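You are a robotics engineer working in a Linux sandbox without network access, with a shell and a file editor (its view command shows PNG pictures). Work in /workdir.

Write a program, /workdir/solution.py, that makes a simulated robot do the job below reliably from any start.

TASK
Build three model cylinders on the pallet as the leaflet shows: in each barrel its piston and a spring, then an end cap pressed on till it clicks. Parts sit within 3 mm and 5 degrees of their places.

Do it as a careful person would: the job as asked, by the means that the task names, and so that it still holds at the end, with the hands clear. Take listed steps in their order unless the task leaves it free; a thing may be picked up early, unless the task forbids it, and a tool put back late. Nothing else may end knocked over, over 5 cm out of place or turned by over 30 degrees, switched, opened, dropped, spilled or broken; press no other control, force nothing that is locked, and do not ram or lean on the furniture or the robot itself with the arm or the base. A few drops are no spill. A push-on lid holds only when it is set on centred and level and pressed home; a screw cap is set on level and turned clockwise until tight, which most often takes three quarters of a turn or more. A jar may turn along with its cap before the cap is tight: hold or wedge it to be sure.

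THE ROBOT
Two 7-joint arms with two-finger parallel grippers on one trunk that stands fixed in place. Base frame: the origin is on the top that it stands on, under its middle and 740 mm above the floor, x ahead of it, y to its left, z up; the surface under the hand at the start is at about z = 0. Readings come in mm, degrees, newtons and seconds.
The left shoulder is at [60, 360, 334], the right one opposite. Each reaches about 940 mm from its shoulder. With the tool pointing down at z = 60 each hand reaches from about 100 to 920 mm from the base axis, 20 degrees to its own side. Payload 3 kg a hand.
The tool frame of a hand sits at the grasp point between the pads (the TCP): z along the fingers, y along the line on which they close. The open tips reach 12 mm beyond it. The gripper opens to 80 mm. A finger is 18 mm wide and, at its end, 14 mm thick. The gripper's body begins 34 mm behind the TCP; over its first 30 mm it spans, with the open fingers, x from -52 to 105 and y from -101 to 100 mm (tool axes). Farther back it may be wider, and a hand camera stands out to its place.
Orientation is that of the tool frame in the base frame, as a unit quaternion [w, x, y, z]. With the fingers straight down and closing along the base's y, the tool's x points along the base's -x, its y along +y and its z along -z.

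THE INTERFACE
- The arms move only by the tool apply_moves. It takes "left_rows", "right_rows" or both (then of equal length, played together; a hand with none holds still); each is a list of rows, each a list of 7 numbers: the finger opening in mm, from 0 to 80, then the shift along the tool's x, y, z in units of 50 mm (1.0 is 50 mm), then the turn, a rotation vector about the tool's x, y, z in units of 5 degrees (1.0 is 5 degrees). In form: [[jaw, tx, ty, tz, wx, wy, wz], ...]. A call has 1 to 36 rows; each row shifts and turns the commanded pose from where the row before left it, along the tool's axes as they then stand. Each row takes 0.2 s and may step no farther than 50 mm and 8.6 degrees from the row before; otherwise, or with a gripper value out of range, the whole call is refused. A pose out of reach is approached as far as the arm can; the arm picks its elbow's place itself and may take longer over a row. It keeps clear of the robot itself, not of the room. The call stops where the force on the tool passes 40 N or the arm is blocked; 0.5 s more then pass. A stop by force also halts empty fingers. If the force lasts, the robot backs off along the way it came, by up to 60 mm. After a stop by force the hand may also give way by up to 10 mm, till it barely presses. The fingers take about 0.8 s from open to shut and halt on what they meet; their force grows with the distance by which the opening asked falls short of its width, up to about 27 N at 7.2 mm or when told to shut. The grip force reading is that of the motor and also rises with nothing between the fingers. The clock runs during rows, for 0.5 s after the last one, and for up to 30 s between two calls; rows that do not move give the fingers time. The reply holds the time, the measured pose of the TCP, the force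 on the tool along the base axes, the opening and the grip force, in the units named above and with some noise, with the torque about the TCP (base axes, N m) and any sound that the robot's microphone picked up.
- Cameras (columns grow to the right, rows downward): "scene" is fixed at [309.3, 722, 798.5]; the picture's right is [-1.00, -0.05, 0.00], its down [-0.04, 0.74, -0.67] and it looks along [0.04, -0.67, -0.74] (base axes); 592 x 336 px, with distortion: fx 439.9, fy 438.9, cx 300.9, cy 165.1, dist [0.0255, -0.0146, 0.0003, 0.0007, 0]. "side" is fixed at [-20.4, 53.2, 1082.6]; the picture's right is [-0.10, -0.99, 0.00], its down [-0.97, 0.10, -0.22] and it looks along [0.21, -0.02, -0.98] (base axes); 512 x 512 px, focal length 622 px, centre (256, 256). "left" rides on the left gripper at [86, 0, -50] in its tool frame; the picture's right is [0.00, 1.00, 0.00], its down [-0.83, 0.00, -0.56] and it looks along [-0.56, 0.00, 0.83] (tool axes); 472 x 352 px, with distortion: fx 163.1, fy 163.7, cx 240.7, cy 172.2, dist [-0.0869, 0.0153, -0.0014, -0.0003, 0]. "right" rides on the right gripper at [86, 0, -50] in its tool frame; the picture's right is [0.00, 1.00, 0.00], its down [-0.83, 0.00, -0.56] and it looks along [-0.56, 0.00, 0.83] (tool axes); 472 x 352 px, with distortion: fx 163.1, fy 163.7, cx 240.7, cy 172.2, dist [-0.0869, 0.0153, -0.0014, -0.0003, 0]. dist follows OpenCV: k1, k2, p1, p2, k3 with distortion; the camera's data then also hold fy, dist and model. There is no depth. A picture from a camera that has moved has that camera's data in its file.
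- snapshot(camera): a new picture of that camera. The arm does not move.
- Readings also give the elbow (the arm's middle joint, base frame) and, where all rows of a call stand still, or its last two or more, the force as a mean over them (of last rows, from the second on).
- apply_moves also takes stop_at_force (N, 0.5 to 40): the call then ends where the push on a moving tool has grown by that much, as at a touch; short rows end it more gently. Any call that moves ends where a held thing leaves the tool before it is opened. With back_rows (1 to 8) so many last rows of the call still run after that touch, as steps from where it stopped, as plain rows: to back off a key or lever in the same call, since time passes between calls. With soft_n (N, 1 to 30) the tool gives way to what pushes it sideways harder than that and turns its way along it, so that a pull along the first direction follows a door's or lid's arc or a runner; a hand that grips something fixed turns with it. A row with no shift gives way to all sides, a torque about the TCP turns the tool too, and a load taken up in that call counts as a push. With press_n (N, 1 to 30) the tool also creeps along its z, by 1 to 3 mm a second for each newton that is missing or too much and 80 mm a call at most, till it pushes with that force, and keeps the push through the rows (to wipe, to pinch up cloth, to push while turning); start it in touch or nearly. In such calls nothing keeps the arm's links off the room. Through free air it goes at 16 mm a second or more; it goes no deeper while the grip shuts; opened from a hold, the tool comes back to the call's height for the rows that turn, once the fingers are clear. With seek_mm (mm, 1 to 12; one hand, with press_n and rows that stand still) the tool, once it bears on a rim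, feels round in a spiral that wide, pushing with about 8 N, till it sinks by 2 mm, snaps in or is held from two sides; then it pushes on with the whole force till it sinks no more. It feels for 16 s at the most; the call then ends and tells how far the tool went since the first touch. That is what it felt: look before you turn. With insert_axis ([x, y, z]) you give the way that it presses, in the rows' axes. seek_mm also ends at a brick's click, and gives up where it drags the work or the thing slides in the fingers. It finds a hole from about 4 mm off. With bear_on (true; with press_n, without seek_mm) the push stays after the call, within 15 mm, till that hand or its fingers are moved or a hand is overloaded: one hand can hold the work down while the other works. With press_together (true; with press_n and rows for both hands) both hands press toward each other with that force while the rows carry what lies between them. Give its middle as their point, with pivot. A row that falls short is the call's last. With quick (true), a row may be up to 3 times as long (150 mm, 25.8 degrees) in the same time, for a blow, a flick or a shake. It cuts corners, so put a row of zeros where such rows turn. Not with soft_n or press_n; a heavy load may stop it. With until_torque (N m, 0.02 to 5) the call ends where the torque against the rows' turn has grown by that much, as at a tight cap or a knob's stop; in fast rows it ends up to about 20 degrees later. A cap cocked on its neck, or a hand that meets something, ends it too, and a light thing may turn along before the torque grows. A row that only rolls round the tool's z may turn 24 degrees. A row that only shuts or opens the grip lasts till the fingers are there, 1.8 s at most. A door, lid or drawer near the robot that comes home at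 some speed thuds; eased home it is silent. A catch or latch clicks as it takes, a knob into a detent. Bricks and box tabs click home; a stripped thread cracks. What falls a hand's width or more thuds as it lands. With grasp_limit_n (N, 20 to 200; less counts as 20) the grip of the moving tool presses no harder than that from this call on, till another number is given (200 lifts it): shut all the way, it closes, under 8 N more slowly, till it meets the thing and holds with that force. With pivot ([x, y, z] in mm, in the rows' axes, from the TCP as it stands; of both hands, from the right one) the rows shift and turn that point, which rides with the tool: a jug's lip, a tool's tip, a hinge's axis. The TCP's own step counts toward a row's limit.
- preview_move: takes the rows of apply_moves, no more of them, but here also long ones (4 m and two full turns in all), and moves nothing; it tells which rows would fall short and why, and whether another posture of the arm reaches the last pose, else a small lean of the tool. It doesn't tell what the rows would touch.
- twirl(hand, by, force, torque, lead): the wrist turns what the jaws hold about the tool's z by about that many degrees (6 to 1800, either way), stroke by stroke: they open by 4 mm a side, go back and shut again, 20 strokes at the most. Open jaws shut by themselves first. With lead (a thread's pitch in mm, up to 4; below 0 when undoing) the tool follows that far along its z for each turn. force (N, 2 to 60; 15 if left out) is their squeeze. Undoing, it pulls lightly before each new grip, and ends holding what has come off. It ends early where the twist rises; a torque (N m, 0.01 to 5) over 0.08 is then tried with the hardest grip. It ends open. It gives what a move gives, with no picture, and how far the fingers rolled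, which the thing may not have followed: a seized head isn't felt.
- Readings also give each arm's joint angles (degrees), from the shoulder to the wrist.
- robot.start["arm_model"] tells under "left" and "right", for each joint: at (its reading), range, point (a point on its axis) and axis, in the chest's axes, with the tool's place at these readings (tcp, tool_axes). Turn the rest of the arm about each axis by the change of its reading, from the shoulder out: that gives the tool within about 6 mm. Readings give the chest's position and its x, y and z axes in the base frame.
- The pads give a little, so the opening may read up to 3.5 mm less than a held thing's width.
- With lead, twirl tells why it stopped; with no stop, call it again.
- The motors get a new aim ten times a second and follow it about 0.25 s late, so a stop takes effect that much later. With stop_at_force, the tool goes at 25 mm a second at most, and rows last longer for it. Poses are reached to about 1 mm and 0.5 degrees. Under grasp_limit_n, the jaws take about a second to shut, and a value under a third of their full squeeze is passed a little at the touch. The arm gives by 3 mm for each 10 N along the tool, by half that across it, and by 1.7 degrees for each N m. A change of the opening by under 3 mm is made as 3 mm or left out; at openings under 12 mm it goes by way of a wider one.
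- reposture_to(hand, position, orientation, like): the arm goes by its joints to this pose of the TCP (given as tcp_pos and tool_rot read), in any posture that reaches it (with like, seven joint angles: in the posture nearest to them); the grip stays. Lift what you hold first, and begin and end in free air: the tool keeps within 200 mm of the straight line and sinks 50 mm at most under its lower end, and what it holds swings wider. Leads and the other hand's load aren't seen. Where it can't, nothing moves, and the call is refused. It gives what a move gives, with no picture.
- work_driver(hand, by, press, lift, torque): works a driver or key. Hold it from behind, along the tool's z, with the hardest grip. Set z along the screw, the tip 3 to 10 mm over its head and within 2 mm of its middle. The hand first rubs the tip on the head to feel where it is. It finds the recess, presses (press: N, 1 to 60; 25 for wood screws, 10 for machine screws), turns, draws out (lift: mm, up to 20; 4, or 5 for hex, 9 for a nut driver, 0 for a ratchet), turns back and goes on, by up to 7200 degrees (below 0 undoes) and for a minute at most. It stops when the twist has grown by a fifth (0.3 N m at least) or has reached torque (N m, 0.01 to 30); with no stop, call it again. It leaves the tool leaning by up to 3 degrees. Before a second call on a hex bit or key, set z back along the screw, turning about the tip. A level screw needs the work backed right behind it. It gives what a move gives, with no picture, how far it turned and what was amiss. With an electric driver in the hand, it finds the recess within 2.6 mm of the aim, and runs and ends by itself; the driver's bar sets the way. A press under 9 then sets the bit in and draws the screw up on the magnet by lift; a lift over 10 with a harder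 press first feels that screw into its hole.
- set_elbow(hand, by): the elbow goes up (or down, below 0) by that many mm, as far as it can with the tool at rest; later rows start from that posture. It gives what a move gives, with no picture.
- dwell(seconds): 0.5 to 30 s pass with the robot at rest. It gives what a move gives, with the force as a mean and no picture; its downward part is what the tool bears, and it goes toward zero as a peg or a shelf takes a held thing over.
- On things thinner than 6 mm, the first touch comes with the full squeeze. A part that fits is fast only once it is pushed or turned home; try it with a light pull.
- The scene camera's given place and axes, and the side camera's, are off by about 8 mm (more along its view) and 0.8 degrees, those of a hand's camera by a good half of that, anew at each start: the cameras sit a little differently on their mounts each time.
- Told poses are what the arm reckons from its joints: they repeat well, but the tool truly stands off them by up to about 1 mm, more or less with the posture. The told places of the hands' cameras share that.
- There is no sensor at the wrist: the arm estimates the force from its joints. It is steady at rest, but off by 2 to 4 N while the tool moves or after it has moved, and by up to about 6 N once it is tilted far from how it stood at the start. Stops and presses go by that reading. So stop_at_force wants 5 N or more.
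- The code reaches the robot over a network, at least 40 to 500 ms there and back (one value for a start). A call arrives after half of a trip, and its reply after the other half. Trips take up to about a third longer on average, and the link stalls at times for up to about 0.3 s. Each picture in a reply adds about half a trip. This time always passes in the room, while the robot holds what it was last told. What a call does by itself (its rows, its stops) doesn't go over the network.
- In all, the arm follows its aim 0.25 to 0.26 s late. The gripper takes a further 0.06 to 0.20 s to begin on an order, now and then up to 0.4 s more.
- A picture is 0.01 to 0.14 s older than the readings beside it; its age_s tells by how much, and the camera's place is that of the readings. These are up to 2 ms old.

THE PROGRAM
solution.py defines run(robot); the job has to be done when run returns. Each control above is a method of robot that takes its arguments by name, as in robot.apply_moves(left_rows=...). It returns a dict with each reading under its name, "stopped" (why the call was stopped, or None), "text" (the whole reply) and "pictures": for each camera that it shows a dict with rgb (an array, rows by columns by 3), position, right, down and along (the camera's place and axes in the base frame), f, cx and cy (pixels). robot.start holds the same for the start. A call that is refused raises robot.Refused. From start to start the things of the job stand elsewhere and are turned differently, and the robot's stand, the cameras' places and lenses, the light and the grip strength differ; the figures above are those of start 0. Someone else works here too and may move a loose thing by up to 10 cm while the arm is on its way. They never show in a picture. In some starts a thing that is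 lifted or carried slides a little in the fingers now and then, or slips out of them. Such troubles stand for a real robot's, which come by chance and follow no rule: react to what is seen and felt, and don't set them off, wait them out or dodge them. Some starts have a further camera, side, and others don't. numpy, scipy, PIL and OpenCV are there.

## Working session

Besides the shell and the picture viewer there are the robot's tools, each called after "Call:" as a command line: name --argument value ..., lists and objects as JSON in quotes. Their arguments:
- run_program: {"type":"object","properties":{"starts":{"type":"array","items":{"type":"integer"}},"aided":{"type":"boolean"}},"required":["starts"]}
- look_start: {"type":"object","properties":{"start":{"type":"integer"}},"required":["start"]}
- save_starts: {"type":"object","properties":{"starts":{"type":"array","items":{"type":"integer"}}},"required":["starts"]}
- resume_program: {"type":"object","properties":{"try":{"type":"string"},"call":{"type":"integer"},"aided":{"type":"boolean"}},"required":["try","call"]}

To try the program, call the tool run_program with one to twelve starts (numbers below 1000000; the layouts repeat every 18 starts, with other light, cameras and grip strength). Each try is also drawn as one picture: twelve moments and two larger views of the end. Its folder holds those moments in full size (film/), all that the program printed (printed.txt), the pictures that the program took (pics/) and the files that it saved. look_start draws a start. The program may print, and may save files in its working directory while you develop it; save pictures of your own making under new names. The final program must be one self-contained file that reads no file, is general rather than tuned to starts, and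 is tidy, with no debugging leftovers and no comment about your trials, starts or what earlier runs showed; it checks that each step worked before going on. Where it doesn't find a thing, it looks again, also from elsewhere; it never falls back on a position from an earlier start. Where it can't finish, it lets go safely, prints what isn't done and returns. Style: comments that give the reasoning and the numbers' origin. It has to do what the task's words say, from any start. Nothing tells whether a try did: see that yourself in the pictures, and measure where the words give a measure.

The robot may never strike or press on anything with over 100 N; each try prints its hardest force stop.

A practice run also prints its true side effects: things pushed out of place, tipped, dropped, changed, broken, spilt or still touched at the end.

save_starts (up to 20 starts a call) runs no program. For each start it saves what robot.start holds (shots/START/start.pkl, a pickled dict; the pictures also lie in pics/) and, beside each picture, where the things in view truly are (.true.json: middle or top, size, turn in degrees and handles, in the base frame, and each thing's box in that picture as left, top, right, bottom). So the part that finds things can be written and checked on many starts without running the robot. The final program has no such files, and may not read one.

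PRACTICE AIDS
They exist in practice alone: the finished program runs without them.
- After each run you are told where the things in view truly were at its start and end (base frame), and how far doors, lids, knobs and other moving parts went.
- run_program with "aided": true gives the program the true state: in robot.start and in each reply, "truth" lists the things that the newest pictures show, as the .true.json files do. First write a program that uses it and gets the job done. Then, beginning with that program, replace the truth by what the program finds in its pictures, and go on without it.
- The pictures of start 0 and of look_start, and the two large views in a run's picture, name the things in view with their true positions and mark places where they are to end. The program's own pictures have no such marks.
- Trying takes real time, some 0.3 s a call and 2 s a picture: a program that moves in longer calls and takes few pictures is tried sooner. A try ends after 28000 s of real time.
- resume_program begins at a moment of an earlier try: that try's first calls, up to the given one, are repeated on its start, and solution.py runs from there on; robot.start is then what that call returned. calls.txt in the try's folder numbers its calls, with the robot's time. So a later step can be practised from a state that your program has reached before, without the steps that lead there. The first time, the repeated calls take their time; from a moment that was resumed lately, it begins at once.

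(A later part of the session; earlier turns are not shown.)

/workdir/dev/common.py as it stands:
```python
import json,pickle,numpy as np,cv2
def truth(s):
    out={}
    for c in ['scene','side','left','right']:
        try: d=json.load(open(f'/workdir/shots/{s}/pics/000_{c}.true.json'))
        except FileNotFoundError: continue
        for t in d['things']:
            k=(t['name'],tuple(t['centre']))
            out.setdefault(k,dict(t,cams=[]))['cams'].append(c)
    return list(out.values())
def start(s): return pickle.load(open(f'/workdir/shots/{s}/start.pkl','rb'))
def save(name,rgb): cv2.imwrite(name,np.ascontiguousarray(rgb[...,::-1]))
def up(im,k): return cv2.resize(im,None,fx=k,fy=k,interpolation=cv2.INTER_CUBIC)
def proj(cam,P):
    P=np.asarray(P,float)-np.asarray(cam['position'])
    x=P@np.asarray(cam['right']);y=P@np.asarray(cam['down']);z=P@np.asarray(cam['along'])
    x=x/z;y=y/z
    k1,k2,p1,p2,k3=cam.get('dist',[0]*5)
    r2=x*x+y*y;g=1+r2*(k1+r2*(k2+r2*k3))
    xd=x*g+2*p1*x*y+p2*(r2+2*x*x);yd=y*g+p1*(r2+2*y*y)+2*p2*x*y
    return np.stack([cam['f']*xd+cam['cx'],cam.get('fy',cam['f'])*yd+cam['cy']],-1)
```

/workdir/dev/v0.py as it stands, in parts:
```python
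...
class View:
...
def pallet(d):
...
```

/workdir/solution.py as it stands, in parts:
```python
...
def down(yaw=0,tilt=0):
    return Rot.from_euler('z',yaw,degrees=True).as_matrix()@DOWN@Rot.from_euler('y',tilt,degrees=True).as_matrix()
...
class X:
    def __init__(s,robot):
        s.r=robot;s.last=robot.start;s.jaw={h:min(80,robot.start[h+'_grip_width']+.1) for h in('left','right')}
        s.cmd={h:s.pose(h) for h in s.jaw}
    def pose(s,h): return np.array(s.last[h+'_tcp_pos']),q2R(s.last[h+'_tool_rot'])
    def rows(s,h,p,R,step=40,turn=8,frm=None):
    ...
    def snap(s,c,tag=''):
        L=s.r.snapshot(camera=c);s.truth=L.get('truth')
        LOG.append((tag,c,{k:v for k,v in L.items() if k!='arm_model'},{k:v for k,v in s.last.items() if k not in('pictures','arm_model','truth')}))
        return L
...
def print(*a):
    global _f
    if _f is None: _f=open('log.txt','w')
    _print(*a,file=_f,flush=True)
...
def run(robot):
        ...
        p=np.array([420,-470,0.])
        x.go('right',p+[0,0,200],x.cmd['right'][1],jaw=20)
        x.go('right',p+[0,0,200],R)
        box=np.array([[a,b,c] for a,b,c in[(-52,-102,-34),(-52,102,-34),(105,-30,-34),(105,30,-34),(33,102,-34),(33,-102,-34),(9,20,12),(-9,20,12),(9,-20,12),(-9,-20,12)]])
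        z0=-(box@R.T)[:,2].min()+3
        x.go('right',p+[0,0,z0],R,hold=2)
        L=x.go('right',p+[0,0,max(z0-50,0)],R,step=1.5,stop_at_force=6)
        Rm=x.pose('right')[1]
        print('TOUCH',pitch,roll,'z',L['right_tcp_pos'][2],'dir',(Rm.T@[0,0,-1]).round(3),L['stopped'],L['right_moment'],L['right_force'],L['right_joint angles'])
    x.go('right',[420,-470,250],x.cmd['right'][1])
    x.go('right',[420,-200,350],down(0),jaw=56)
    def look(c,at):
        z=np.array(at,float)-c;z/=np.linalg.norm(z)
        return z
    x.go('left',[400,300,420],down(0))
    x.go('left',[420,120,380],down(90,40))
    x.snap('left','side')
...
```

View /workdir/view/a.png

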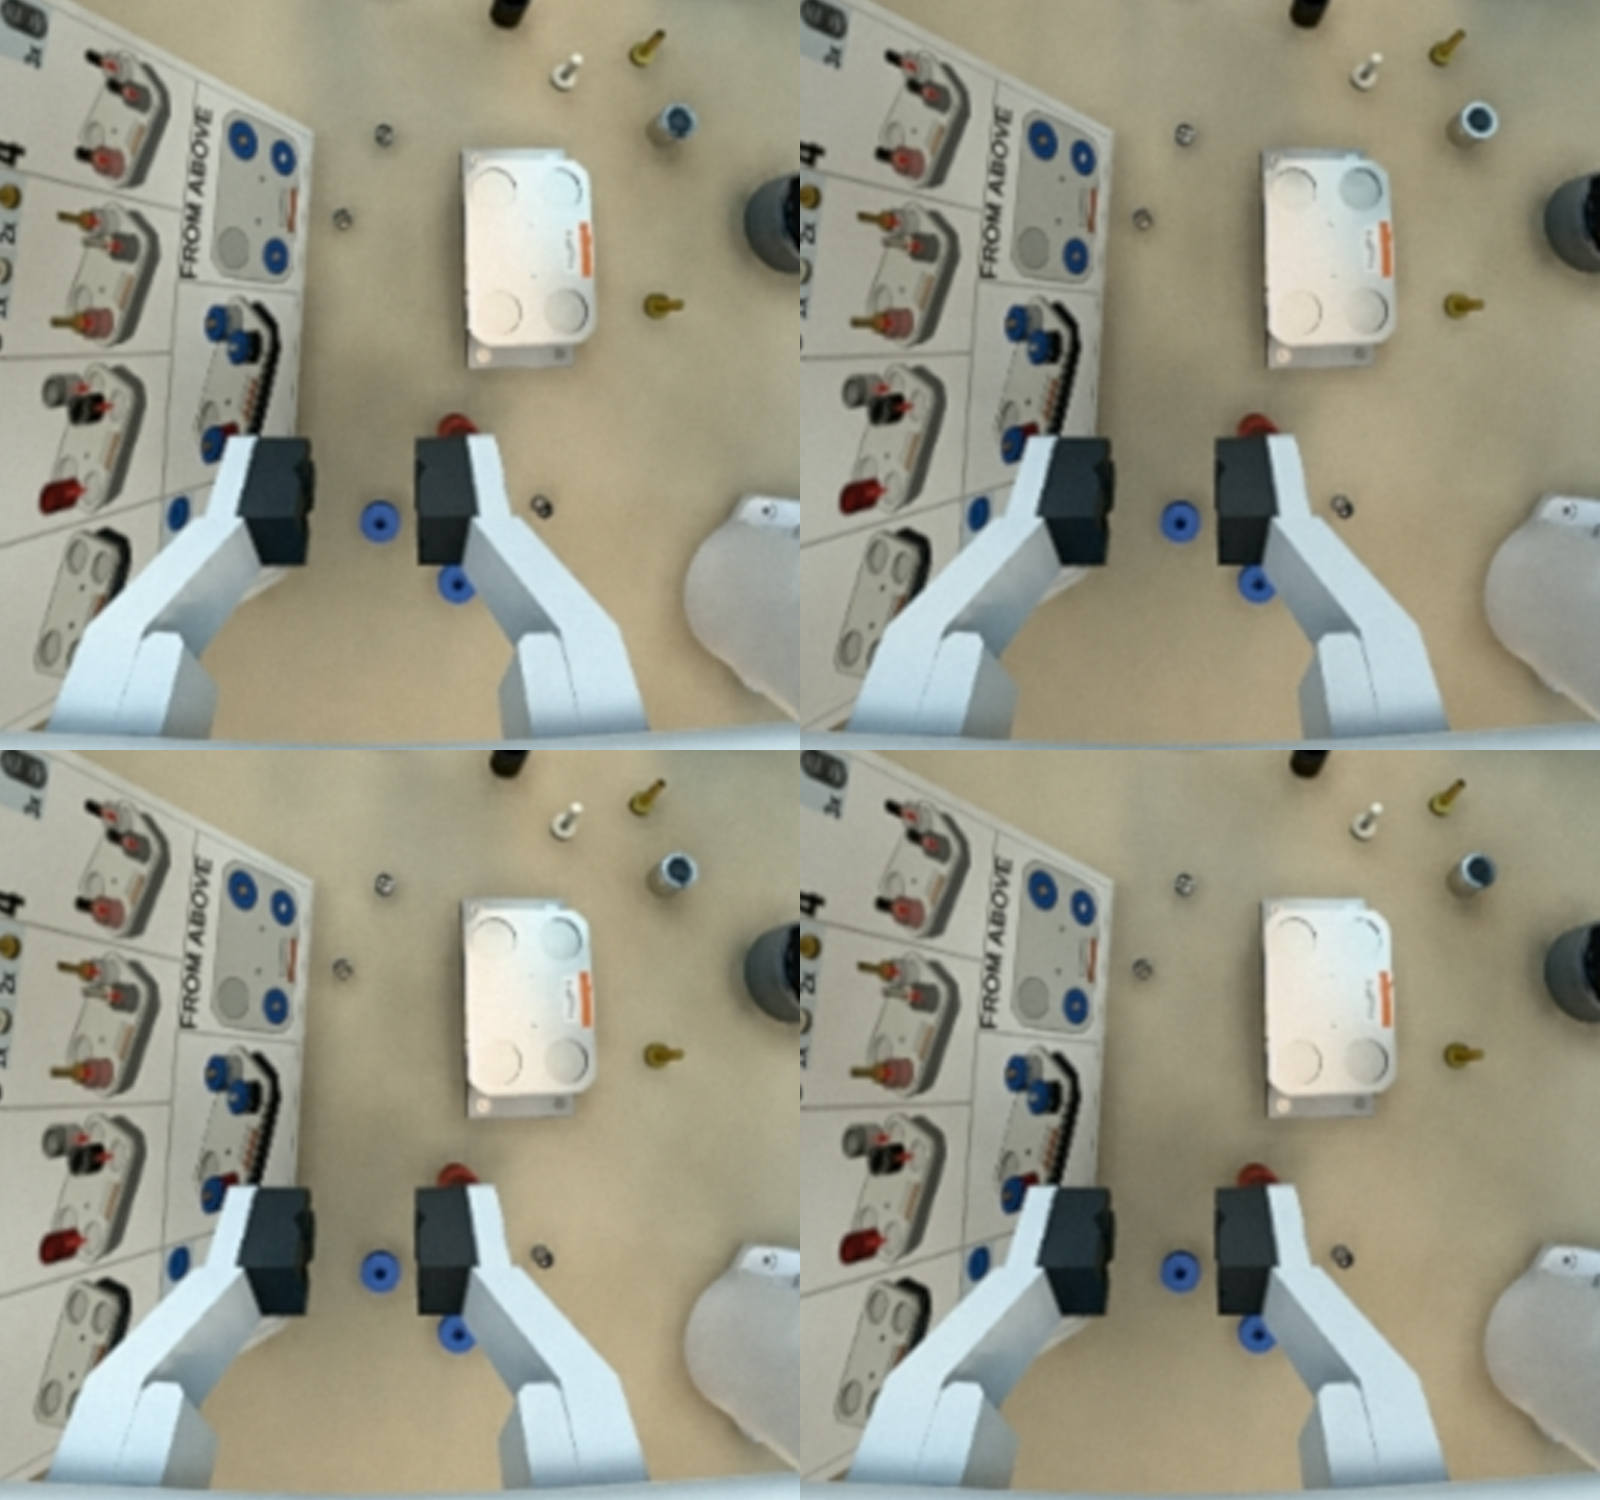

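```bash
cd /workdir && sed -n '/^def run/,$p' runs/005_start0/solution.py; grep -n "snap\|heard" runs/006_start0/log.txt | head; tail -32 runs/006_start0/log.txt | cut -c1-200; head -5 runs/006_start0/calls.txt | cut -c1-200
```

```text
def run(robot):
    x=X(robot)
    for h,sg in(('left',1),('right',-1)):
        p=x.cmd[h][0].copy();p[2]=max(p[2],340);x.go(h,p)
    x.go('left',[380,430,340],down());x.go('right',[380,-400,340],down())
    for h,sg in(('left',1),('right',-1)):
        ys=[420,230,40] if sg>0 else [-360,-170,20]
        for i,y in enumerate(ys):
            for cx in ([400,230] if i%2==0 else [230,400]):
                R=down(-sg*25 if (i==1 and cx==230) else 0,15)
                if i==0 and cx==230: cx=270
                x.go(h,np.array([cx,y,290])-R@CAM+[0,0,0],R);x.snap(h,'survey')
        P=[t for t in x.truth if 'pallet' in t['name']];print(P)
        c=np.array(P[0]['centre']);c[2]=53.5
        for yaw,tilt,d,off in[(0,0,150,(-60,0)),(0,30,170,(-10,0)),(-60,0,130,(-50,0)),(60,0,130,(-50,0)),(-35,25,160,(-20,40)),(35,-10,130,(-60,-30)),(0,0,110,(-40,0))]:
            yaw=yaw-sg*30
            R=down(yaw,tilt);o=Rot.from_euler('z',yaw,degrees=True).apply([off[0],off[1],d])
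            x.go(h,c+o-R@CAM,R,hold=1);x.snap(h,'calib')
        x.go(h,[330,c[1]+sg*60,220],down(-sg*20))
        x.go(h,[380,sg*430,340],down())
    dump()
416:go r [261.1 -22.9  93.1] err [0.8 0.5 4.2] [ 0.   -0.11 -0.11] F [-1.6, -1.6, 17.9] w 34.3 26.5 t 403.4  ['heard: snap']
go r [262.  -23.  117.3] err [-0.7 -0.5 -1.1] [0. 0. 0.] F [-0.3, 0.0, -1.0] w 34.3 26.8 t 381.2  
go r [262.7 -22.5 117.3] err [-0.8 -0.4 -0.6] [0. 0. 0.] F [-0.2, -0.5, -0.4] w 34.3 27.1 t 382.6  
  fine err [-0.1  0.1 -0.6]
go r [262.7 -22.5  91.3] err [0.  0.4 7.7] [ 0.   -0.11  0.  ] F [-0.4, -0.9, 0.5] w 34.3 26.8 t 385.8 stopped in row 11 (right hand): the force on the tool changed by as much as was asked; the comman
   foot at 83.7
   TRUTH cylinder end cap [262.0, -22.0, 84.0] 0 [78.0, 90.0]
   TRUTH black cylinder barrel [262.0, -22.0, 63.0] 0 [47.0, 79.0]
go r [262.7 -22.5 117.3] err [-0.7 -1.4 -0.8] [-0.11  0.11 -0.  ] F [0.1, -0.5, -0.7] w 34.3 26.4 t 387.0  
-- off [0, 0]
go r [261.  -23.  117.3] err [-0.6 -0.4 -0.1] [0.   0.11 0.  ] F [-0.4, -0.2, 0.0] w 34.3 26.7 t 388.0  
go r [261.  -23.  117.3] err [-0.4 -0.5 -0.1] [0.   0.11 0.  ] F [-0.3, -0.2, 0.0] w 34.3 27.5 t 389.5  
go r [261.4 -22.5 117.3] err [-0.8 -1.  -0.1] [0.   0.11 0.  ] F [-0.3, -0.2, 0.0] w 34.3 26.9 t 390.9  
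go r [261.8 -22.  117.3] err [-0.3 -0.8 -0.4] [0.   0.11 0.  ] F [-0.3, -0.4, -0.2] w 34.3 26.8 t 392.3  
go r [261.3 -22.2 117.3] err [ 0.2 -0.6 -0.4] [0.   0.11 0.  ] F [-0.4, -0.4, -0.2] w 34.3 26.8 t 393.8  
  fine err [ 0.5  0.2 -0.4]
go r [261.3 -22.2  91.3] err [-0.2 -0.7  7.8] [0.   0.11 0.  ] F [-0.9, -0.4, 0.5] w 34.3 27.1 t 397.3 stopped in row 11 (right hand): the force on the tool changed by as much as was asked; the comman
   foot at 83.8
   TRUTH cylinder end cap [261.0, -23.0, 84.0] 0 [78.0, 90.0]
   TRUTH black cylinder barrel [261.0, -23.0, 63.0] 0 [47.0, 79.0]
go r [261.1 -22.9  97.6] err [0.3 0.2 1.4] [0. 0. 0.] F [-1.6, -0.9, 4.2] w 34.3 27.2 t 399.2  
   TRUTH cylinder end cap [261.0, -22.0, 84.0] 0 [78.0, 90.0]
go r [261.1 -22.9  96.1] err [0.4 0.5 2.7] [ 0.11 -0.11 -0.11] F [-1.3, -0.5, 11.2] w 34.3 26.9 t 400.6  
   TRUTH cylinder end cap [261.0, -22.0, 84.0] 0 [77.0, 90.0]
go r [261.1 -22.9  94.6] err [0.6 0.5 4.1] [ 0.11 -0.11 -0.11] F [-1.5, -0.8, 14.5] w 34.3 27.3 t 402.0  
   TRUTH cylinder end cap [262.0, -22.0, 83.0] 0 [77.0, 90.0]
go r [261.1 -22.9  93.1] err [0.8 0.5 4.2] [ 0.   -0.11 -0.11] F [-1.6, -1.6, 17.9] w 34.3 26.5 t 403.4  ['heard: snap']
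   TRUTH cylinder end cap [262.0, -22.0, 82.0] 0 [76.0, 89.0]
go r [261.1 -22.9  91.6] err [1.  0.5 4.5] [ 0.11 -0.11 -0.11] F [-1.4, -1.2, 19.0] w 34.3 27.4 t 404.9  
   TRUTH cylinder end cap [262.0, -22.0, 82.0] 0 [76.0, 88.0]
grip right 44.3 [262.2, -22.2, 96.4] F [-0.9, -0.2, -0.3] w 44.4 0.0 t 406.9  
go r [261.1 -22.9 141.6] err [-0.6 -0.6 -0.1] [0.11 0.   0.  ] F [-0.1, -1.1, 0.4] w 44.4 0.1 t 408.6  
   TRUTH cylinder end cap [262.0, -22.0, 83.0] 0 [77.0, 89.0]
1 1.9 s apply_moves
2 4.5 s apply_moves
3 7.8 s apply_moves
4 9.7 s apply_moves
5 9.9 s snapshot
```

```bash
mkdir -p /workdir/src && cd /workdir/src && cat > 00_head.py <<'E'
"""Build three model cylinders on the pallet, as the leaflet shows.

Units are mm, degrees and newtons. Places are in the robot's base frame,
whose z = 0 is the table top, unless they are said to be in the tool frame.
"""
from collections import namedtuple
from dataclasses import dataclass, field
from itertools import product

import cv2
import numpy as np
from scipy import ndimage
from scipy.optimize import least_squares
from scipy.spatial.transform import Rotation

UP = np.array([0.0, 0.0, 1.0])

# --------------------------------------------------------------------------
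# The kit
# --------------------------------------------------------------------------

# Every part is a stack of cylinders (radius, bottom, top), counted from its
# foot. `bore` is the radius of the opening in its top. `grip` is the height
# of the TCP over the foot with the fingers straight down: as deep as it can
# be while the tips, 12 mm lower, still clear what the part is put into.
# `width` is the diameter between the pads there.
Shape = namedtuple("Shape", "name stack bore grip width")
BARREL = Shape("barrel", ((18.0, 0.0, 32.0),), 13.0, 27.0, 36.0)
PISTON = Shape("piston", ((12.3, 0.0, 8.0), (5.0, 8.0, 44.0)), 0.0, 42.5, 10.0)
SPRING = Shape("spring", ((8.4, 0.0, 17.0),), 6.8, 17.0, 16.8)
CAP = Shape("cap", ((12.0, 0.0, 2.5), (18.0, 2.5, 12.0)), 5.7, 15.0, 36.0)

SHAPE_OF = {
    "red barrel": BARREL, "black barrel": BARREL, "silver barrel": BARREL,
    "brass piston": PISTON, "nylon piston": PISTON,
    "spring": SPRING, "cap": CAP,
}

# The leaflet's plan. The pallet's own x points away from its orange strip,
# its y to the left of that; the fourth pocket, (29, 53), stays empty. The
# leaflet's steps go layer by layer: all barrels, all pistons, and so on.
PLAN = (
    ((-29.0, 53.0), ("red barrel", "brass piston", "spring", "cap")),
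    ((-29.0, -53.0), ("black barrel", "nylon piston", "spring", "cap")),
    ((29.0, -53.0), ("silver barrel", "brass piston", "spring", "cap")),
)

# The pallet is a block of 110 x 160 mm with pockets 6 mm deep. SEAT is the
# height of each part's foot in a finished cylinder: on the pocket's floor,
# on the barrel's 4 mm floor, on the piston's disc, and with the cap's
# shoulder on the barrel's rim.
PALLET_TOP = 53.3
PALLET_HALF = np.array([55.0, 80.0])
SEAT = {BARREL: 47.0, PISTON: 51.0, SPRING: 59.0, CAP: 76.5}

# The leaflet stands like a tent: 420 mm wide, 265 mm high, its ridge 134 mm
# and its rear foot 193 mm behind its front edge.
LEAFLET_HALF = 210.0
LEAFLET_RIDGE = np.array([134.0, 0.0, 265.0])
LEAFLET_REAR = np.array([193.0, 0.0, 0.0])


@dataclass(eq=False)
class Part:
    """A part, with the middle of its foot and the way from there to its top."""
    kind: str
    foot: np.ndarray
    axis: np.ndarray = field(default_factory=UP.copy)

    @property
    def shape(self):
        return SHAPE_OF[self.kind]

    @property
    def height(self):
        return self.shape.stack[-1][2]

    @property
    def middle(self):
        return self.foot + self.axis * self.height / 2

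    @property
    def standing(self):
        return self.axis[2] > 0.95

    def moved(self, rot, shift):
        return Part(self.kind, rot @ self.foot + shift, rot @ self.axis)

    def ring(self, radius, height, count):
        """Points on a circle round the axis, and their outward directions."""
        across = np.cross(self.axis, np.eye(3)[np.abs(self.axis).argmin()])
        across = unit(across)
        turn = np.linspace(0, 2 * np.pi, count, endpoint=False)[:, None]
        out = np.cos(turn) * across + np.sin(turn) * np.cross(self.axis, across)
        return self.foot + height * self.axis + radius * out, out

    def hull(self):
        """Points on the outside, at most 10 mm apart."""
        return np.vstack([
            self.ring(radius, height, 16)[0]
            for radius, bottom, top in self.shape.stack
            for height in np.linspace(bottom, top, int((top - bottom) / 10) + 2)])


@dataclass(eq=False)
class Site:
    """One pocket of the pallet, what belongs in it and what is in it."""
    offset: tuple
    kinds: tuple
    parts: list = field(default_factory=list)


# --------------------------------------------------------------------------
# Geometry
# --------------------------------------------------------------------------

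def unit(vector):
    return vector / np.linalg.norm(vector, axis=-1, keepdims=True)


def turn_by(degrees):
    """The rotation matrix of a rotation vector."""
    return cv2.Rodrigues(np.radians(np.asarray(degrees, float)))[0]


def turn_of(rot):
    """The rotation vector of a rotation matrix."""
    return np.degrees(Rotation.from_matrix(rot).as_rotvec())


def bearing(vector):
    return np.degrees(np.arctan2(vector[1], vector[0]))


def wrapped(angle):
    return (angle + 180) % 360 - 180


def flat(point):
    return np.array([point[0], point[1], 0.0])


class Frame(namedtuple("Frame", "origin yaw")):
    """Where a thing that stands level is, and how it is turned."""

    def place(self, points):
        return np.asarray(points) @ turn_by(UP * self.yaw).T + self.origin


class Pose(namedtuple("Pose", "pos yaw pitch")):
    """A tool pose whose closing line is level.

    At yaw 0 and pitch 0 the fingers point down and the camera is on the
    robot's side. A positive pitch raises the camera and swings the
    fingertips under it. Yaw isn't wrapped, so that it tells how the last
    joint is wound.
    """

    @property
    def rot(self):
        return turn_by(UP * self.yaw) @ turn_by([0, 180 + self.pitch, 0])

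    def shifted(self, by):
        return self._replace(pos=self.pos + by)

    def backed(self, by):
        return self.shifted(-by * self.rot[:, 2])

    def at_height(self, z):
        return self.shifted((z - self.pos[2]) * UP)

    def toward(self, other, share):
        return Pose(*(a + (b - a) * share for a, b in zip(self, other)))


def subdivided(path, step, turn):
    """The poses after path[0], at most `step` mm and `turn` degrees apart."""
    poses = []
    for a, b in zip(path, path[1:]):
        count = max(np.linalg.norm(b.pos - a.pos) / step,
                    np.hypot(b.yaw - a.yaw, b.pitch - a.pitch) / turn)
        count = max(1, int(np.ceil(count)))
        poses += [a.toward(b, (i + 1) / count) for i in range(count)]
    return poses

E
cat > 30_arm.py <<'E'

# --------------------------------------------------------------------------
# One arm
# --------------------------------------------------------------------------

CAMERA_AT = np.array([86.0, 0.0, -50.0])    # tool frame, as documented
ROWS_PER_CALL = 36
ROW_TURN = 8.0                              # a row may turn 8.6 degrees


def tip_depth(pitch):
    """How far the lowest corner of a finger (18 wide, 12 long) is under the TCP."""
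    angle = np.radians(pitch)
    return 12 * np.cos(angle) + 9 * abs(np.sin(angle))


def aimed(camera, yaw, pitch):
    """The tool pose that puts the hand's camera at the given point."""
    pose = Pose(np.asarray(camera, float), yaw, pitch)
    return pose.shifted(-pose.rot @ CAMERA_AT)


class Arm:
    """Moves one arm, and knows which poses it can take with ease."""

    def __init__(self, robot, name):
        self.robot, self.name = robot, name
        self.side = 1 if name == "left" else -1
        self.reply = robot.start
        self.jaw = float(np.clip(self.read("grip_width"), 0, 80))
        self.held = None                # a Part in the tool frame
        self.lens_fix = np.zeros(6)     # see View
        self.pallet = None              # the pallet's Frame as this arm reckons
        self.parked = False
        model = robot.start["arm_model"][name]
        self.model = {key: np.array(value, float) for key, value in model.items()}
        self.chest = np.array(robot.start["chest position"], float)
        self.shoulder = self.chest + self.model["point"][1]

    def read(self, what):
        return self.reply[f"{self.name}_{what}"]

    @property
    def pos(self):
        return np.array(self.read("tcp_pos"), float)

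    @property
    def rot(self):
        return Rotation.from_quat(np.roll(self.read("tool_rot"), -1)).as_matrix()

    @property
    def pose(self):
        rot = self.rot
        # The last joint tells which turn of the yaw the hand is in.
        wound = self.azimuth(self.pos) + self.side * self.read("joint angles")[6]
        yaw = wound + wrapped(bearing(rot[:, 1]) - 90 - wound)
        return Pose(self.pos, yaw, np.degrees(np.arctan2(rot[2, 0], -rot[2, 2])))

    def azimuth(self, point):
        return bearing(point - self.shoulder)

    def radius(self, point):
        return np.linalg.norm(flat(point - self.shoulder))

    def windings(self, yaw, point):
        """The turns of this yaw that the last joint (-209 to 119) allows there."""
        return [turn for turn in wrapped(yaw) + np.array([-360, 0, 360])
                if -195 <= self.side * (turn - self.azimuth(point)) <= 105]

    # ---- kinematics

    def chain(self, angles):
        """The joints' points and axes, and the tool's place and axes."""
        rot, shift, points, axes = np.eye(3), self.chest, [], []
        for point, axis, by in zip(self.model["point"], self.model["axis"],
                                   angles - self.model["at"]):
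            points.append(rot @ point + shift)
            axes.append(rot @ unit(axis))
            turn = turn_by(axes[-1] * by)
            rot, shift = turn @ rot, turn @ (shift - points[-1]) + points[-1]
        return (np.array(points), np.array(axes), rot @ self.model["tcp"] + shift,
                rot @ self.model["tool_axes"].T)

    def posture(self, pose):
        """Joint angles and points for the pose with the elbow up, or None."""
        goal = pose.rot
        azimuth = self.azimuth(pose.backed(200).pos)
        angles = np.array([-self.side * azimuth, 20, 0, 130, 0, 40,
                           self.side * (pose.yaw - azimuth)])
        free = [0, 1, 3, 4, 5, 6]       # joint 3 at zero keeps the elbow up
        for _ in range(40):
            points, axes, pos, rot = self.chain(angles)
            # 300 mm weigh as much as a radian.
            miss = np.r_[(pose.pos - pos) / 300, np.radians(turn_of(goal @ rot.T))]
            if np.linalg.norm(miss) < 0.005:
                return angles, points
            rates = np.c_[np.cross(axes, pos - points) / 300, axes][free]
            step = rates @ np.linalg.solve(rates.T @ rates + 0.001 * np.eye(6), miss)
            angles[free] += np.degrees(step) / max(1, np.abs(step).max() / 0.4)
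        return None

    def strain(self, angles):
        """0 for an easy posture, 1 and more where a joint is nearly at its end.

        Near an end the arm swings its elbow out or flips its wrist, and then
        its links are no longer where they were planned to be. Joint 4 counts
        as straight at 30 degrees, and joint 5 as flipping at 110.
        """
        low, high = self.model["range"].T.copy()
        low[3], low[4], high[4] = 30, -110, 110
        room = np.minimum(angles - low, high - angles).min()
        return max(0.0, (14 - room) / 10)

    # ---- commands

    def rows(self, poses):
        pos, rot, rows = self.pos, self.rot, []
        for pose in poses:
            rows.append([self.jaw, *(rot.T @ (pose.pos - pos) / 50),
                         *(turn_of(rot.T @ pose.rot) / 5)])
            pos, rot = pose.pos, pose.rot
        return [[float(value) for value in row] for row in rows]

    def play(self, rows, **options):
        """Play rows; True unless something stopped them."""
        for first in range(0, len(rows), ROWS_PER_CALL):
            batch = {f"{self.name}_rows": rows[first:first + ROWS_PER_CALL]}
            self.reply = self.robot.apply_moves(**batch, **options)
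            if self.reply["stopped"]:
                return False
        return True

    def follow(self, path, step=40.0):
        """Go through the poses; True if the last one was reached."""
        poses, last = [], self.pose
        for pose in path:
            poses += subdivided([last, pose], step, ROW_TURN)
            last = pose
        self.parked = False
        done = self.play(self.rows(poses))
        return done and np.linalg.norm(self.pos - last.pos) < 5

    def allows(self, path):
        """Whether the robot's own check passes the path."""
        poses = subdivided([self.pose, *path], 200, 45)[:ROWS_PER_CALL]
        reply = self.robot.preview_move(**{f"{self.name}_rows": self.rows(poses)})
        return "fall short" not in reply["text"]

    def slide(self, shifts, step, **options):
        """Shift the tool by each of `shifts` in turn, without turning it."""
        rows = []
        for shift in shifts:
            count = max(1, int(np.ceil(np.linalg.norm(shift) / step)))
            move = self.rot.T @ shift / count / 50
            rows += [[self.jaw, *map(float, move), 0.0, 0.0, 0.0]] * count
        return self.play(rows, **options)

    def open_to(self, width):
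        self.jaw = float(width)
        self.slide([np.zeros(3)], 1)

    def line_up(self, goal):
        """Bring the TCP within 0.3 mm of the upright line through `goal`.

        Joint friction swallows small steps, and leaves an error that depends
        on the way the arm last went. So each correction is made on a short
        way up, and ends going down, as the insertion will.
        """
        for _ in range(4):
            miss = goal - self.pos
            if np.linalg.norm(miss[:2]) < 0.3:
                return True
            if not self.slide([miss + 6 * UP, -6 * UP, np.zeros(3)], 6):
                return False
        return True

    def holds(self):
        """The pads give, so a held part reads up to 3.5 mm under its width."""
        return -4.5 < self.read("grip_width") - self.held.shape.width < 1.5

    def carried(self):
        """The held part in the base frame."""
        return self.held.moved(self.rot, self.pos)

    def take(self, part):
        """Note the part, given in the base frame, as being in the hand."""
        self.held = part.moved(self.rot.T, -self.rot.T @ self.pos)

    def placing(self, foot, yaw, pitch):
        """The pose that puts the held part's foot at the given point."""
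        pose = Pose(foot, yaw, pitch)
        return pose.shifted(-pose.rot @ self.held.foot)

    def look(self):
        picture = self.robot.snapshot(camera=self.name)["pictures"][self.name]
        return View(picture, self)

E
cat > 40_room.py <<'E'

# --------------------------------------------------------------------------
# Keeping clear of things
# --------------------------------------------------------------------------

CLEAR = 4.0         # least room between the hand and anything else
ROOMY = 15.0        # more room than this is no better


def hand_boxes(jaw):
    """Boxes (low corner, high corner) in the tool frame that hold the hand.

    The documented span, x -52 to 105 and y +-101, is filled only by a narrow
    plug and the camera; the body between them is 66 mm thick, and 50 mm at
    its ends. The fingers bend outward above their pads.
    """
    half = jaw / 2
    boxes = [((-33, -69, -130), (33, 69, -34)),         # body
             ((-25, -102, -130), (25, 102, -34)),
             ((-52, -18, -130), (0, 18, -45)),          # plug
             ((0, -22, -110), (88, 22, -40)),           # camera
             ((0, -22, -110), (106, 22, -56)),
             ((0, -22, -110), (118, 22, -68)),
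             ((-50, -50, -260), (50, 50, -100))]        # wrist
    for inner, outer, width, back, front in ((half, half + 14, 9, -7, 12),
                                             (half, half + 27, 11, -34, -7)):
        boxes += [((-width, inner, back), (width, outer, front)),
                  ((-width, -outer, back), (width, -inner, front))]
    return np.array(boxes, float)


def balls(points, radius):
    return np.c_[points, np.full(len(points), float(radius))]


def lattice(corner, *sides, spacing):
    """Points that fill the parallelogram or box spanned by `sides`."""
    shares = [np.linspace(0, 1, int(np.linalg.norm(side) / spacing) + 2)
              for side in sides]
    return np.array(corner) + np.array(list(product(*shares))) @ np.array(sides)


def pallet_balls(pallet):
    """The block's top, and the flat plate, 100 x 200 mm, that it is bolted to."""
    x, y = PALLET_HALF - 3
    top = lattice((-x, -y, PALLET_TOP - 3), (2 * x, 0, 0), (0, 2 * y, 0), spacing=7)
    plate = lattice((-48, -98, 8), (96, 0, 0), (0, 196, 0), spacing=7)
    return balls(pallet.place(np.vstack([top, plate])), 4)


def leaflet_balls(leaflet):
    """Its two slopes, with 4 mm to spare for the doubt about where it stands."""
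    width = np.array([0, 2 * LEAFLET_HALF, 0])
    inset = np.array([5, -LEAFLET_HALF, 0])
    front = lattice(inset, width, LEAFLET_RIDGE, spacing=12)
    rear = lattice(LEAFLET_REAR - width / 2, width, LEAFLET_RIDGE - LEAFLET_REAR,
                   spacing=12)
    return balls(leaflet.place(np.vstack([front, rear])), 9)


def robot_balls(arms):
    """The arms' feet and the post between them, grown by the berth that the
    robot keeps from itself, so that few plans fail its own check."""
    found = [(0, 0, 0, 62), (30, 0, 98, 52), (55, 0, 98, 48), (0, 0, 60, 52)]
    found += [(0, 0, z, 60) for z in range(100, 400, 30)]
    for arm in arms:
        x, y, _ = arm.shoulder
        found += [(x, y, z, 96) for z in (0, 20)]
        found += [(x, y, z, 84) for z in range(50, 400, 25)]
    return np.array(found, float)


def clearance(pose, jaw, obstacles, held=None):
    """The room between the hand, with what it holds, and the obstacles (balls).

    The table is allowed as near as 2 mm, which grasps of low parts need.
    """
    boxes = hand_boxes(jaw)
    if held is not None:
        hull = held.hull()
        boxes = np.vstack([boxes, [[hull.min(0), hull.max(0)]]])
    middle, half = boxes.mean(1), (boxes[:, 1] - boxes[:, 0]) / 2
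    rot = pose.rot
    lowest = pose.pos[2] + middle @ rot[2] - half @ np.abs(rot[2])
    if lowest[:len(boxes) - (held is not None)].min() < 2:
        return 0.0
    local = (obstacles[:, :3] - pose.pos) @ rot
    spare = obstacles[:, 3:] + ROOMY
    near = ((local > boxes[:, 0].min(0) - spare)
            & (local < boxes[:, 1].max(0) + spare)).all(1)
    gaps = np.maximum(np.abs(local[near, None] - middle) - half, 0)
    gaps = np.linalg.norm(gaps, axis=2) - obstacles[near, 3:]
    return gaps.min(initial=ROOMY)


class Room:
    """What stands on the table, and how an arm gets past it."""

    def __init__(self, arms):
        self.robot = robot_balls(arms)
        self.fixtures = np.zeros((0, 4))
        self.loose = []
        self.sites = [Site(*entry) for entry in PLAN]

    def obstacles(self, but=()):
        parts = self.loose + [part for site in self.sites for part in site.parts]
        hulls = [balls(part.hull(), 1.5) for part in parts if part not in but]
        return np.vstack([self.robot, self.fixtures, *hulls])

    def strain(self, arm, pose):
        """The arm's strain at the pose; infinite if its wrist would hit something."""
        found = arm.posture(pose)
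        if found is None:
            return np.inf
        angles, points = found
        elbow, wrist, flange = points[3], points[5], points[6]
        # The links near the wrist are up to 130 mm thick.
        for point in (wrist, (wrist + flange) / 2, wrist + (elbow - wrist) / 3):
            gaps = np.linalg.norm(self.fixtures[:, :3] - point, axis=1)
            if min(point[2], gaps.min(initial=np.inf)) < 85:
                return np.inf
        return arm.strain(angles)

    def is_free(self, arm, path, obstacles):
        return all(clearance(pose, arm.jaw, obstacles, arm.held) >= CLEAR
                   for pose in subdivided(path, 20, 10))

    def route(self, arm, goal):
        """A path to the goal: up, round the shoulder, and down. None if none.

        Going round the shoulder keeps the joints between their values at the
        two ends. The lowest height carries a piston 10 mm over the cylinders,
        the highest over the leaflet.
        """
        start, obstacles = arm.pose, self.obstacles()
        if np.linalg.norm(start.pos - goal.pos) < 130 and abs(start.yaw - goal.yaw) < 30:
            low = min(start.pos[2], goal.pos[2])
            if low > 55 and self.is_free(arm, [start, goal], obstacles):
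                return [goal]
        for height in (150, 200, 260, 330):
            first, last = (self.risen(pose, height) for pose in (start, goal))
            arc = [first]
            for share in np.linspace(0, 1, 5)[1:]:
                pose = first.toward(last, share)
                radius, azimuth = (
                    measure(first.pos) * (1 - share) + measure(last.pos) * share
                    for measure in (arm.radius, arm.azimuth))
                pos = flat(arm.shoulder) + turn_by(UP * azimuth) @ [radius, 0, pose.pos[2]]
                arc.append(pose._replace(pos=pos))
            if (self.is_free(arm, arc + [goal], obstacles)
                    and max(self.strain(arm, pose) for pose in arc[1:]) < 1.2):
                return arc + [goal]
        return None

    @staticmethod
    def risen(pose, height):
        """The pose, drawn back along the fingers to at least that height."""
        rise = max(0.0, height - pose.pos[2])
        back = min(rise / np.cos(np.radians(pose.pitch)), 80)
        return pose.backed(back).at_height(pose.pos[2] + rise)

E
cd /workdir && cat > dev/build.py <<'E'
import sys,glob
parts=sorted(f for f in glob.glob('/workdir/src/*.py') if not f.split('/')[-1].startswith('9'))
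src=''.join(open(f).read() for f in parts)
open('/workdir/dev/sol.py','w').write(src)
for extra in sys.argv[1:]:
    if extra!='-': src+='\n'+open(f'/workdir/src/{extra}.py').read()
if sys.argv[1:]: open('/workdir/solution.py','w').write(src.rstrip()+'\n')
E
python3 dev/build.py && cat > /tmp/a.py <<'E'
import sys,time;sys.path.insert(0,'/workdir/dev')
from common import *
from sol import *
class R: start=start(0)
print([k for k in R.start])
for n in('left','right'):
    a=Arm(R,n);print(a.pose,a.shoulder)
    t=time.time();print(a.posture(a.pose)[0].round(1),a.read('joint angles'),time.time()-t)
for y,p,z in((-10,0,12.3),(-10,45,15),(-10,75,39),(-10,-30,15)):
    print(a.posture(Pose(np.array([420,-470,z]),y,p))[0].round(1))
print(Pose(0,30,20).rot.round(2)); import xlib; print(xlib.down(30,20).round(2))
for d,z,p in((300,15,0),(330,15,0),(330,150,0),(310,150,0),(780,15,0),(780,150,0),(740,150,0),(122,17,53),(150,17,45),(200,17,30),(250,17,20),(200,760,-40),(260,700,-20)):
    r=a.posture(Pose(np.array([60+d,-360,z]),0,p));print(d,z,p,r and (r[0].round(1),a.strain(r[0])))
E
python3 /tmp/a.py
```

```text
['stopped', 'text', 'time', 'left_tcp_pos', 'left_tool_rot', 'left_force', 'left_moment', 'left_grip_width', 'left_gripper_force', 'left_joint angles', 'left_elbow', 'right_tcp_pos', 'right_tool_rot', 'right_force', 'right_moment', 'right_grip_width', 'right_gripper_force', 'right_joint angles', 'right_elbow', 'chest position', 'chest axes', 'pictures', 'arm_model']
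Pose(pos=array([570. , 351.2, 302.4]), yaw=np.float64(3.9968028886505635e-15), pitch=np.float64(0.0)) [ 60.1 360.  333.9]
[  1.   -4.5   0.  128.5   0.   56.    1. ] [0.7, -4.5, 0.3, 128.5, 0.0, 56.0, 1.0] 0.010278940200805664
Pose(pos=array([ 517.4, -178.8,  363.5]), yaw=np.float64(1.4210854715202004e-14), pitch=np.float64(0.0)) [  60.1 -360.   333.9]
[ 21.6 -10.9   0.  126.2   0.   64.6  21.6] [15.9, -10.9, 5.4, 126.1, 1.1, 64.8, 20.7] 0.006238698959350586
[-17.   21.    0.  156.7  -0.    2.4  -7. ]
[-15.3  33.6   0.  125.1  -4.1  66.2  -2.1]
[-14.4  49.9   0.  101.2  -4.4 103.7  -2.2]
[-21.1  36.4   0.  164.   -7.2 -50.1  -5. ]
[[-0.81 -0.5  -0.3 ]
 [-0.47  0.87 -0.17]
 [ 0.34  0.   -0.94]]
[[-0.81 -0.5  -0.3 ]
 [-0.47  0.87 -0.17]
 [ 0.34  0.   -0.94]]
300 15 0 (array([ -0. ,  17. ,   0. , 169.3,   0. ,  -6.3,  -0. ]), np.float64(0.9341708199449983))
330 15 0 (array([ -0. ,  18. ,   0. , 164.5,  -0. ,  -2.5,  -0. ]), np.float64(0.454521926579136))
330 150 0 (array([ -0. , -16. ,   0. , 168.7,  -0. ,  27.3,  -0. ]), np.float64(0.870979811382466))
310 150 0 (array([ -0. , -19.9,   0. , 172.3,  -0. ,  27.6,  -0. ]), np.float64(1.2266815728888474))
780 15 0 (array([-0. , 70.2,  0. , 53. ,  0. , 56.8, -0. ]), 0.0)
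780 150 0 (array([-0. , 55.8,  0. , 59. ,  0. , 65.2, -0. ]), 0.0)
740 150 0 (array([-0. , 45.6,  0. , 77.3,  0. , 57.1, -0. ]), 0.0)
122 17 53 (array([ -0. ,  20.3,   0. , 164.9,  -0. ,  47.8,  -0. ]), np.float64(0.49174480695681666))
150 17 45 (array([ -0. ,  16.8,   0. , 166.2,  -0. ,  42. ,  -0. ]), np.float64(0.617422571047328))
200 17 30 (array([ -0. ,  12.4,   0. , 168.2,  -0. ,  29.3,  -0. ]), np.float64(0.8227436899727791))
250 17 20 (array([ -0. ,  12.7,   0. , 166.5,  -0. ,  20.8,  -0. ]), np.float64(0.6517825202936252))
200 760 -40 (array([ -0. , -62.6,   0. , 112.8,   0. ,  89.8,  -0. ]), 0.0)
260 700 -20 (array([ -0. , -49.4,   0. , 109.7,   0. ,  99.7,  -0. ]), 0.0)
```

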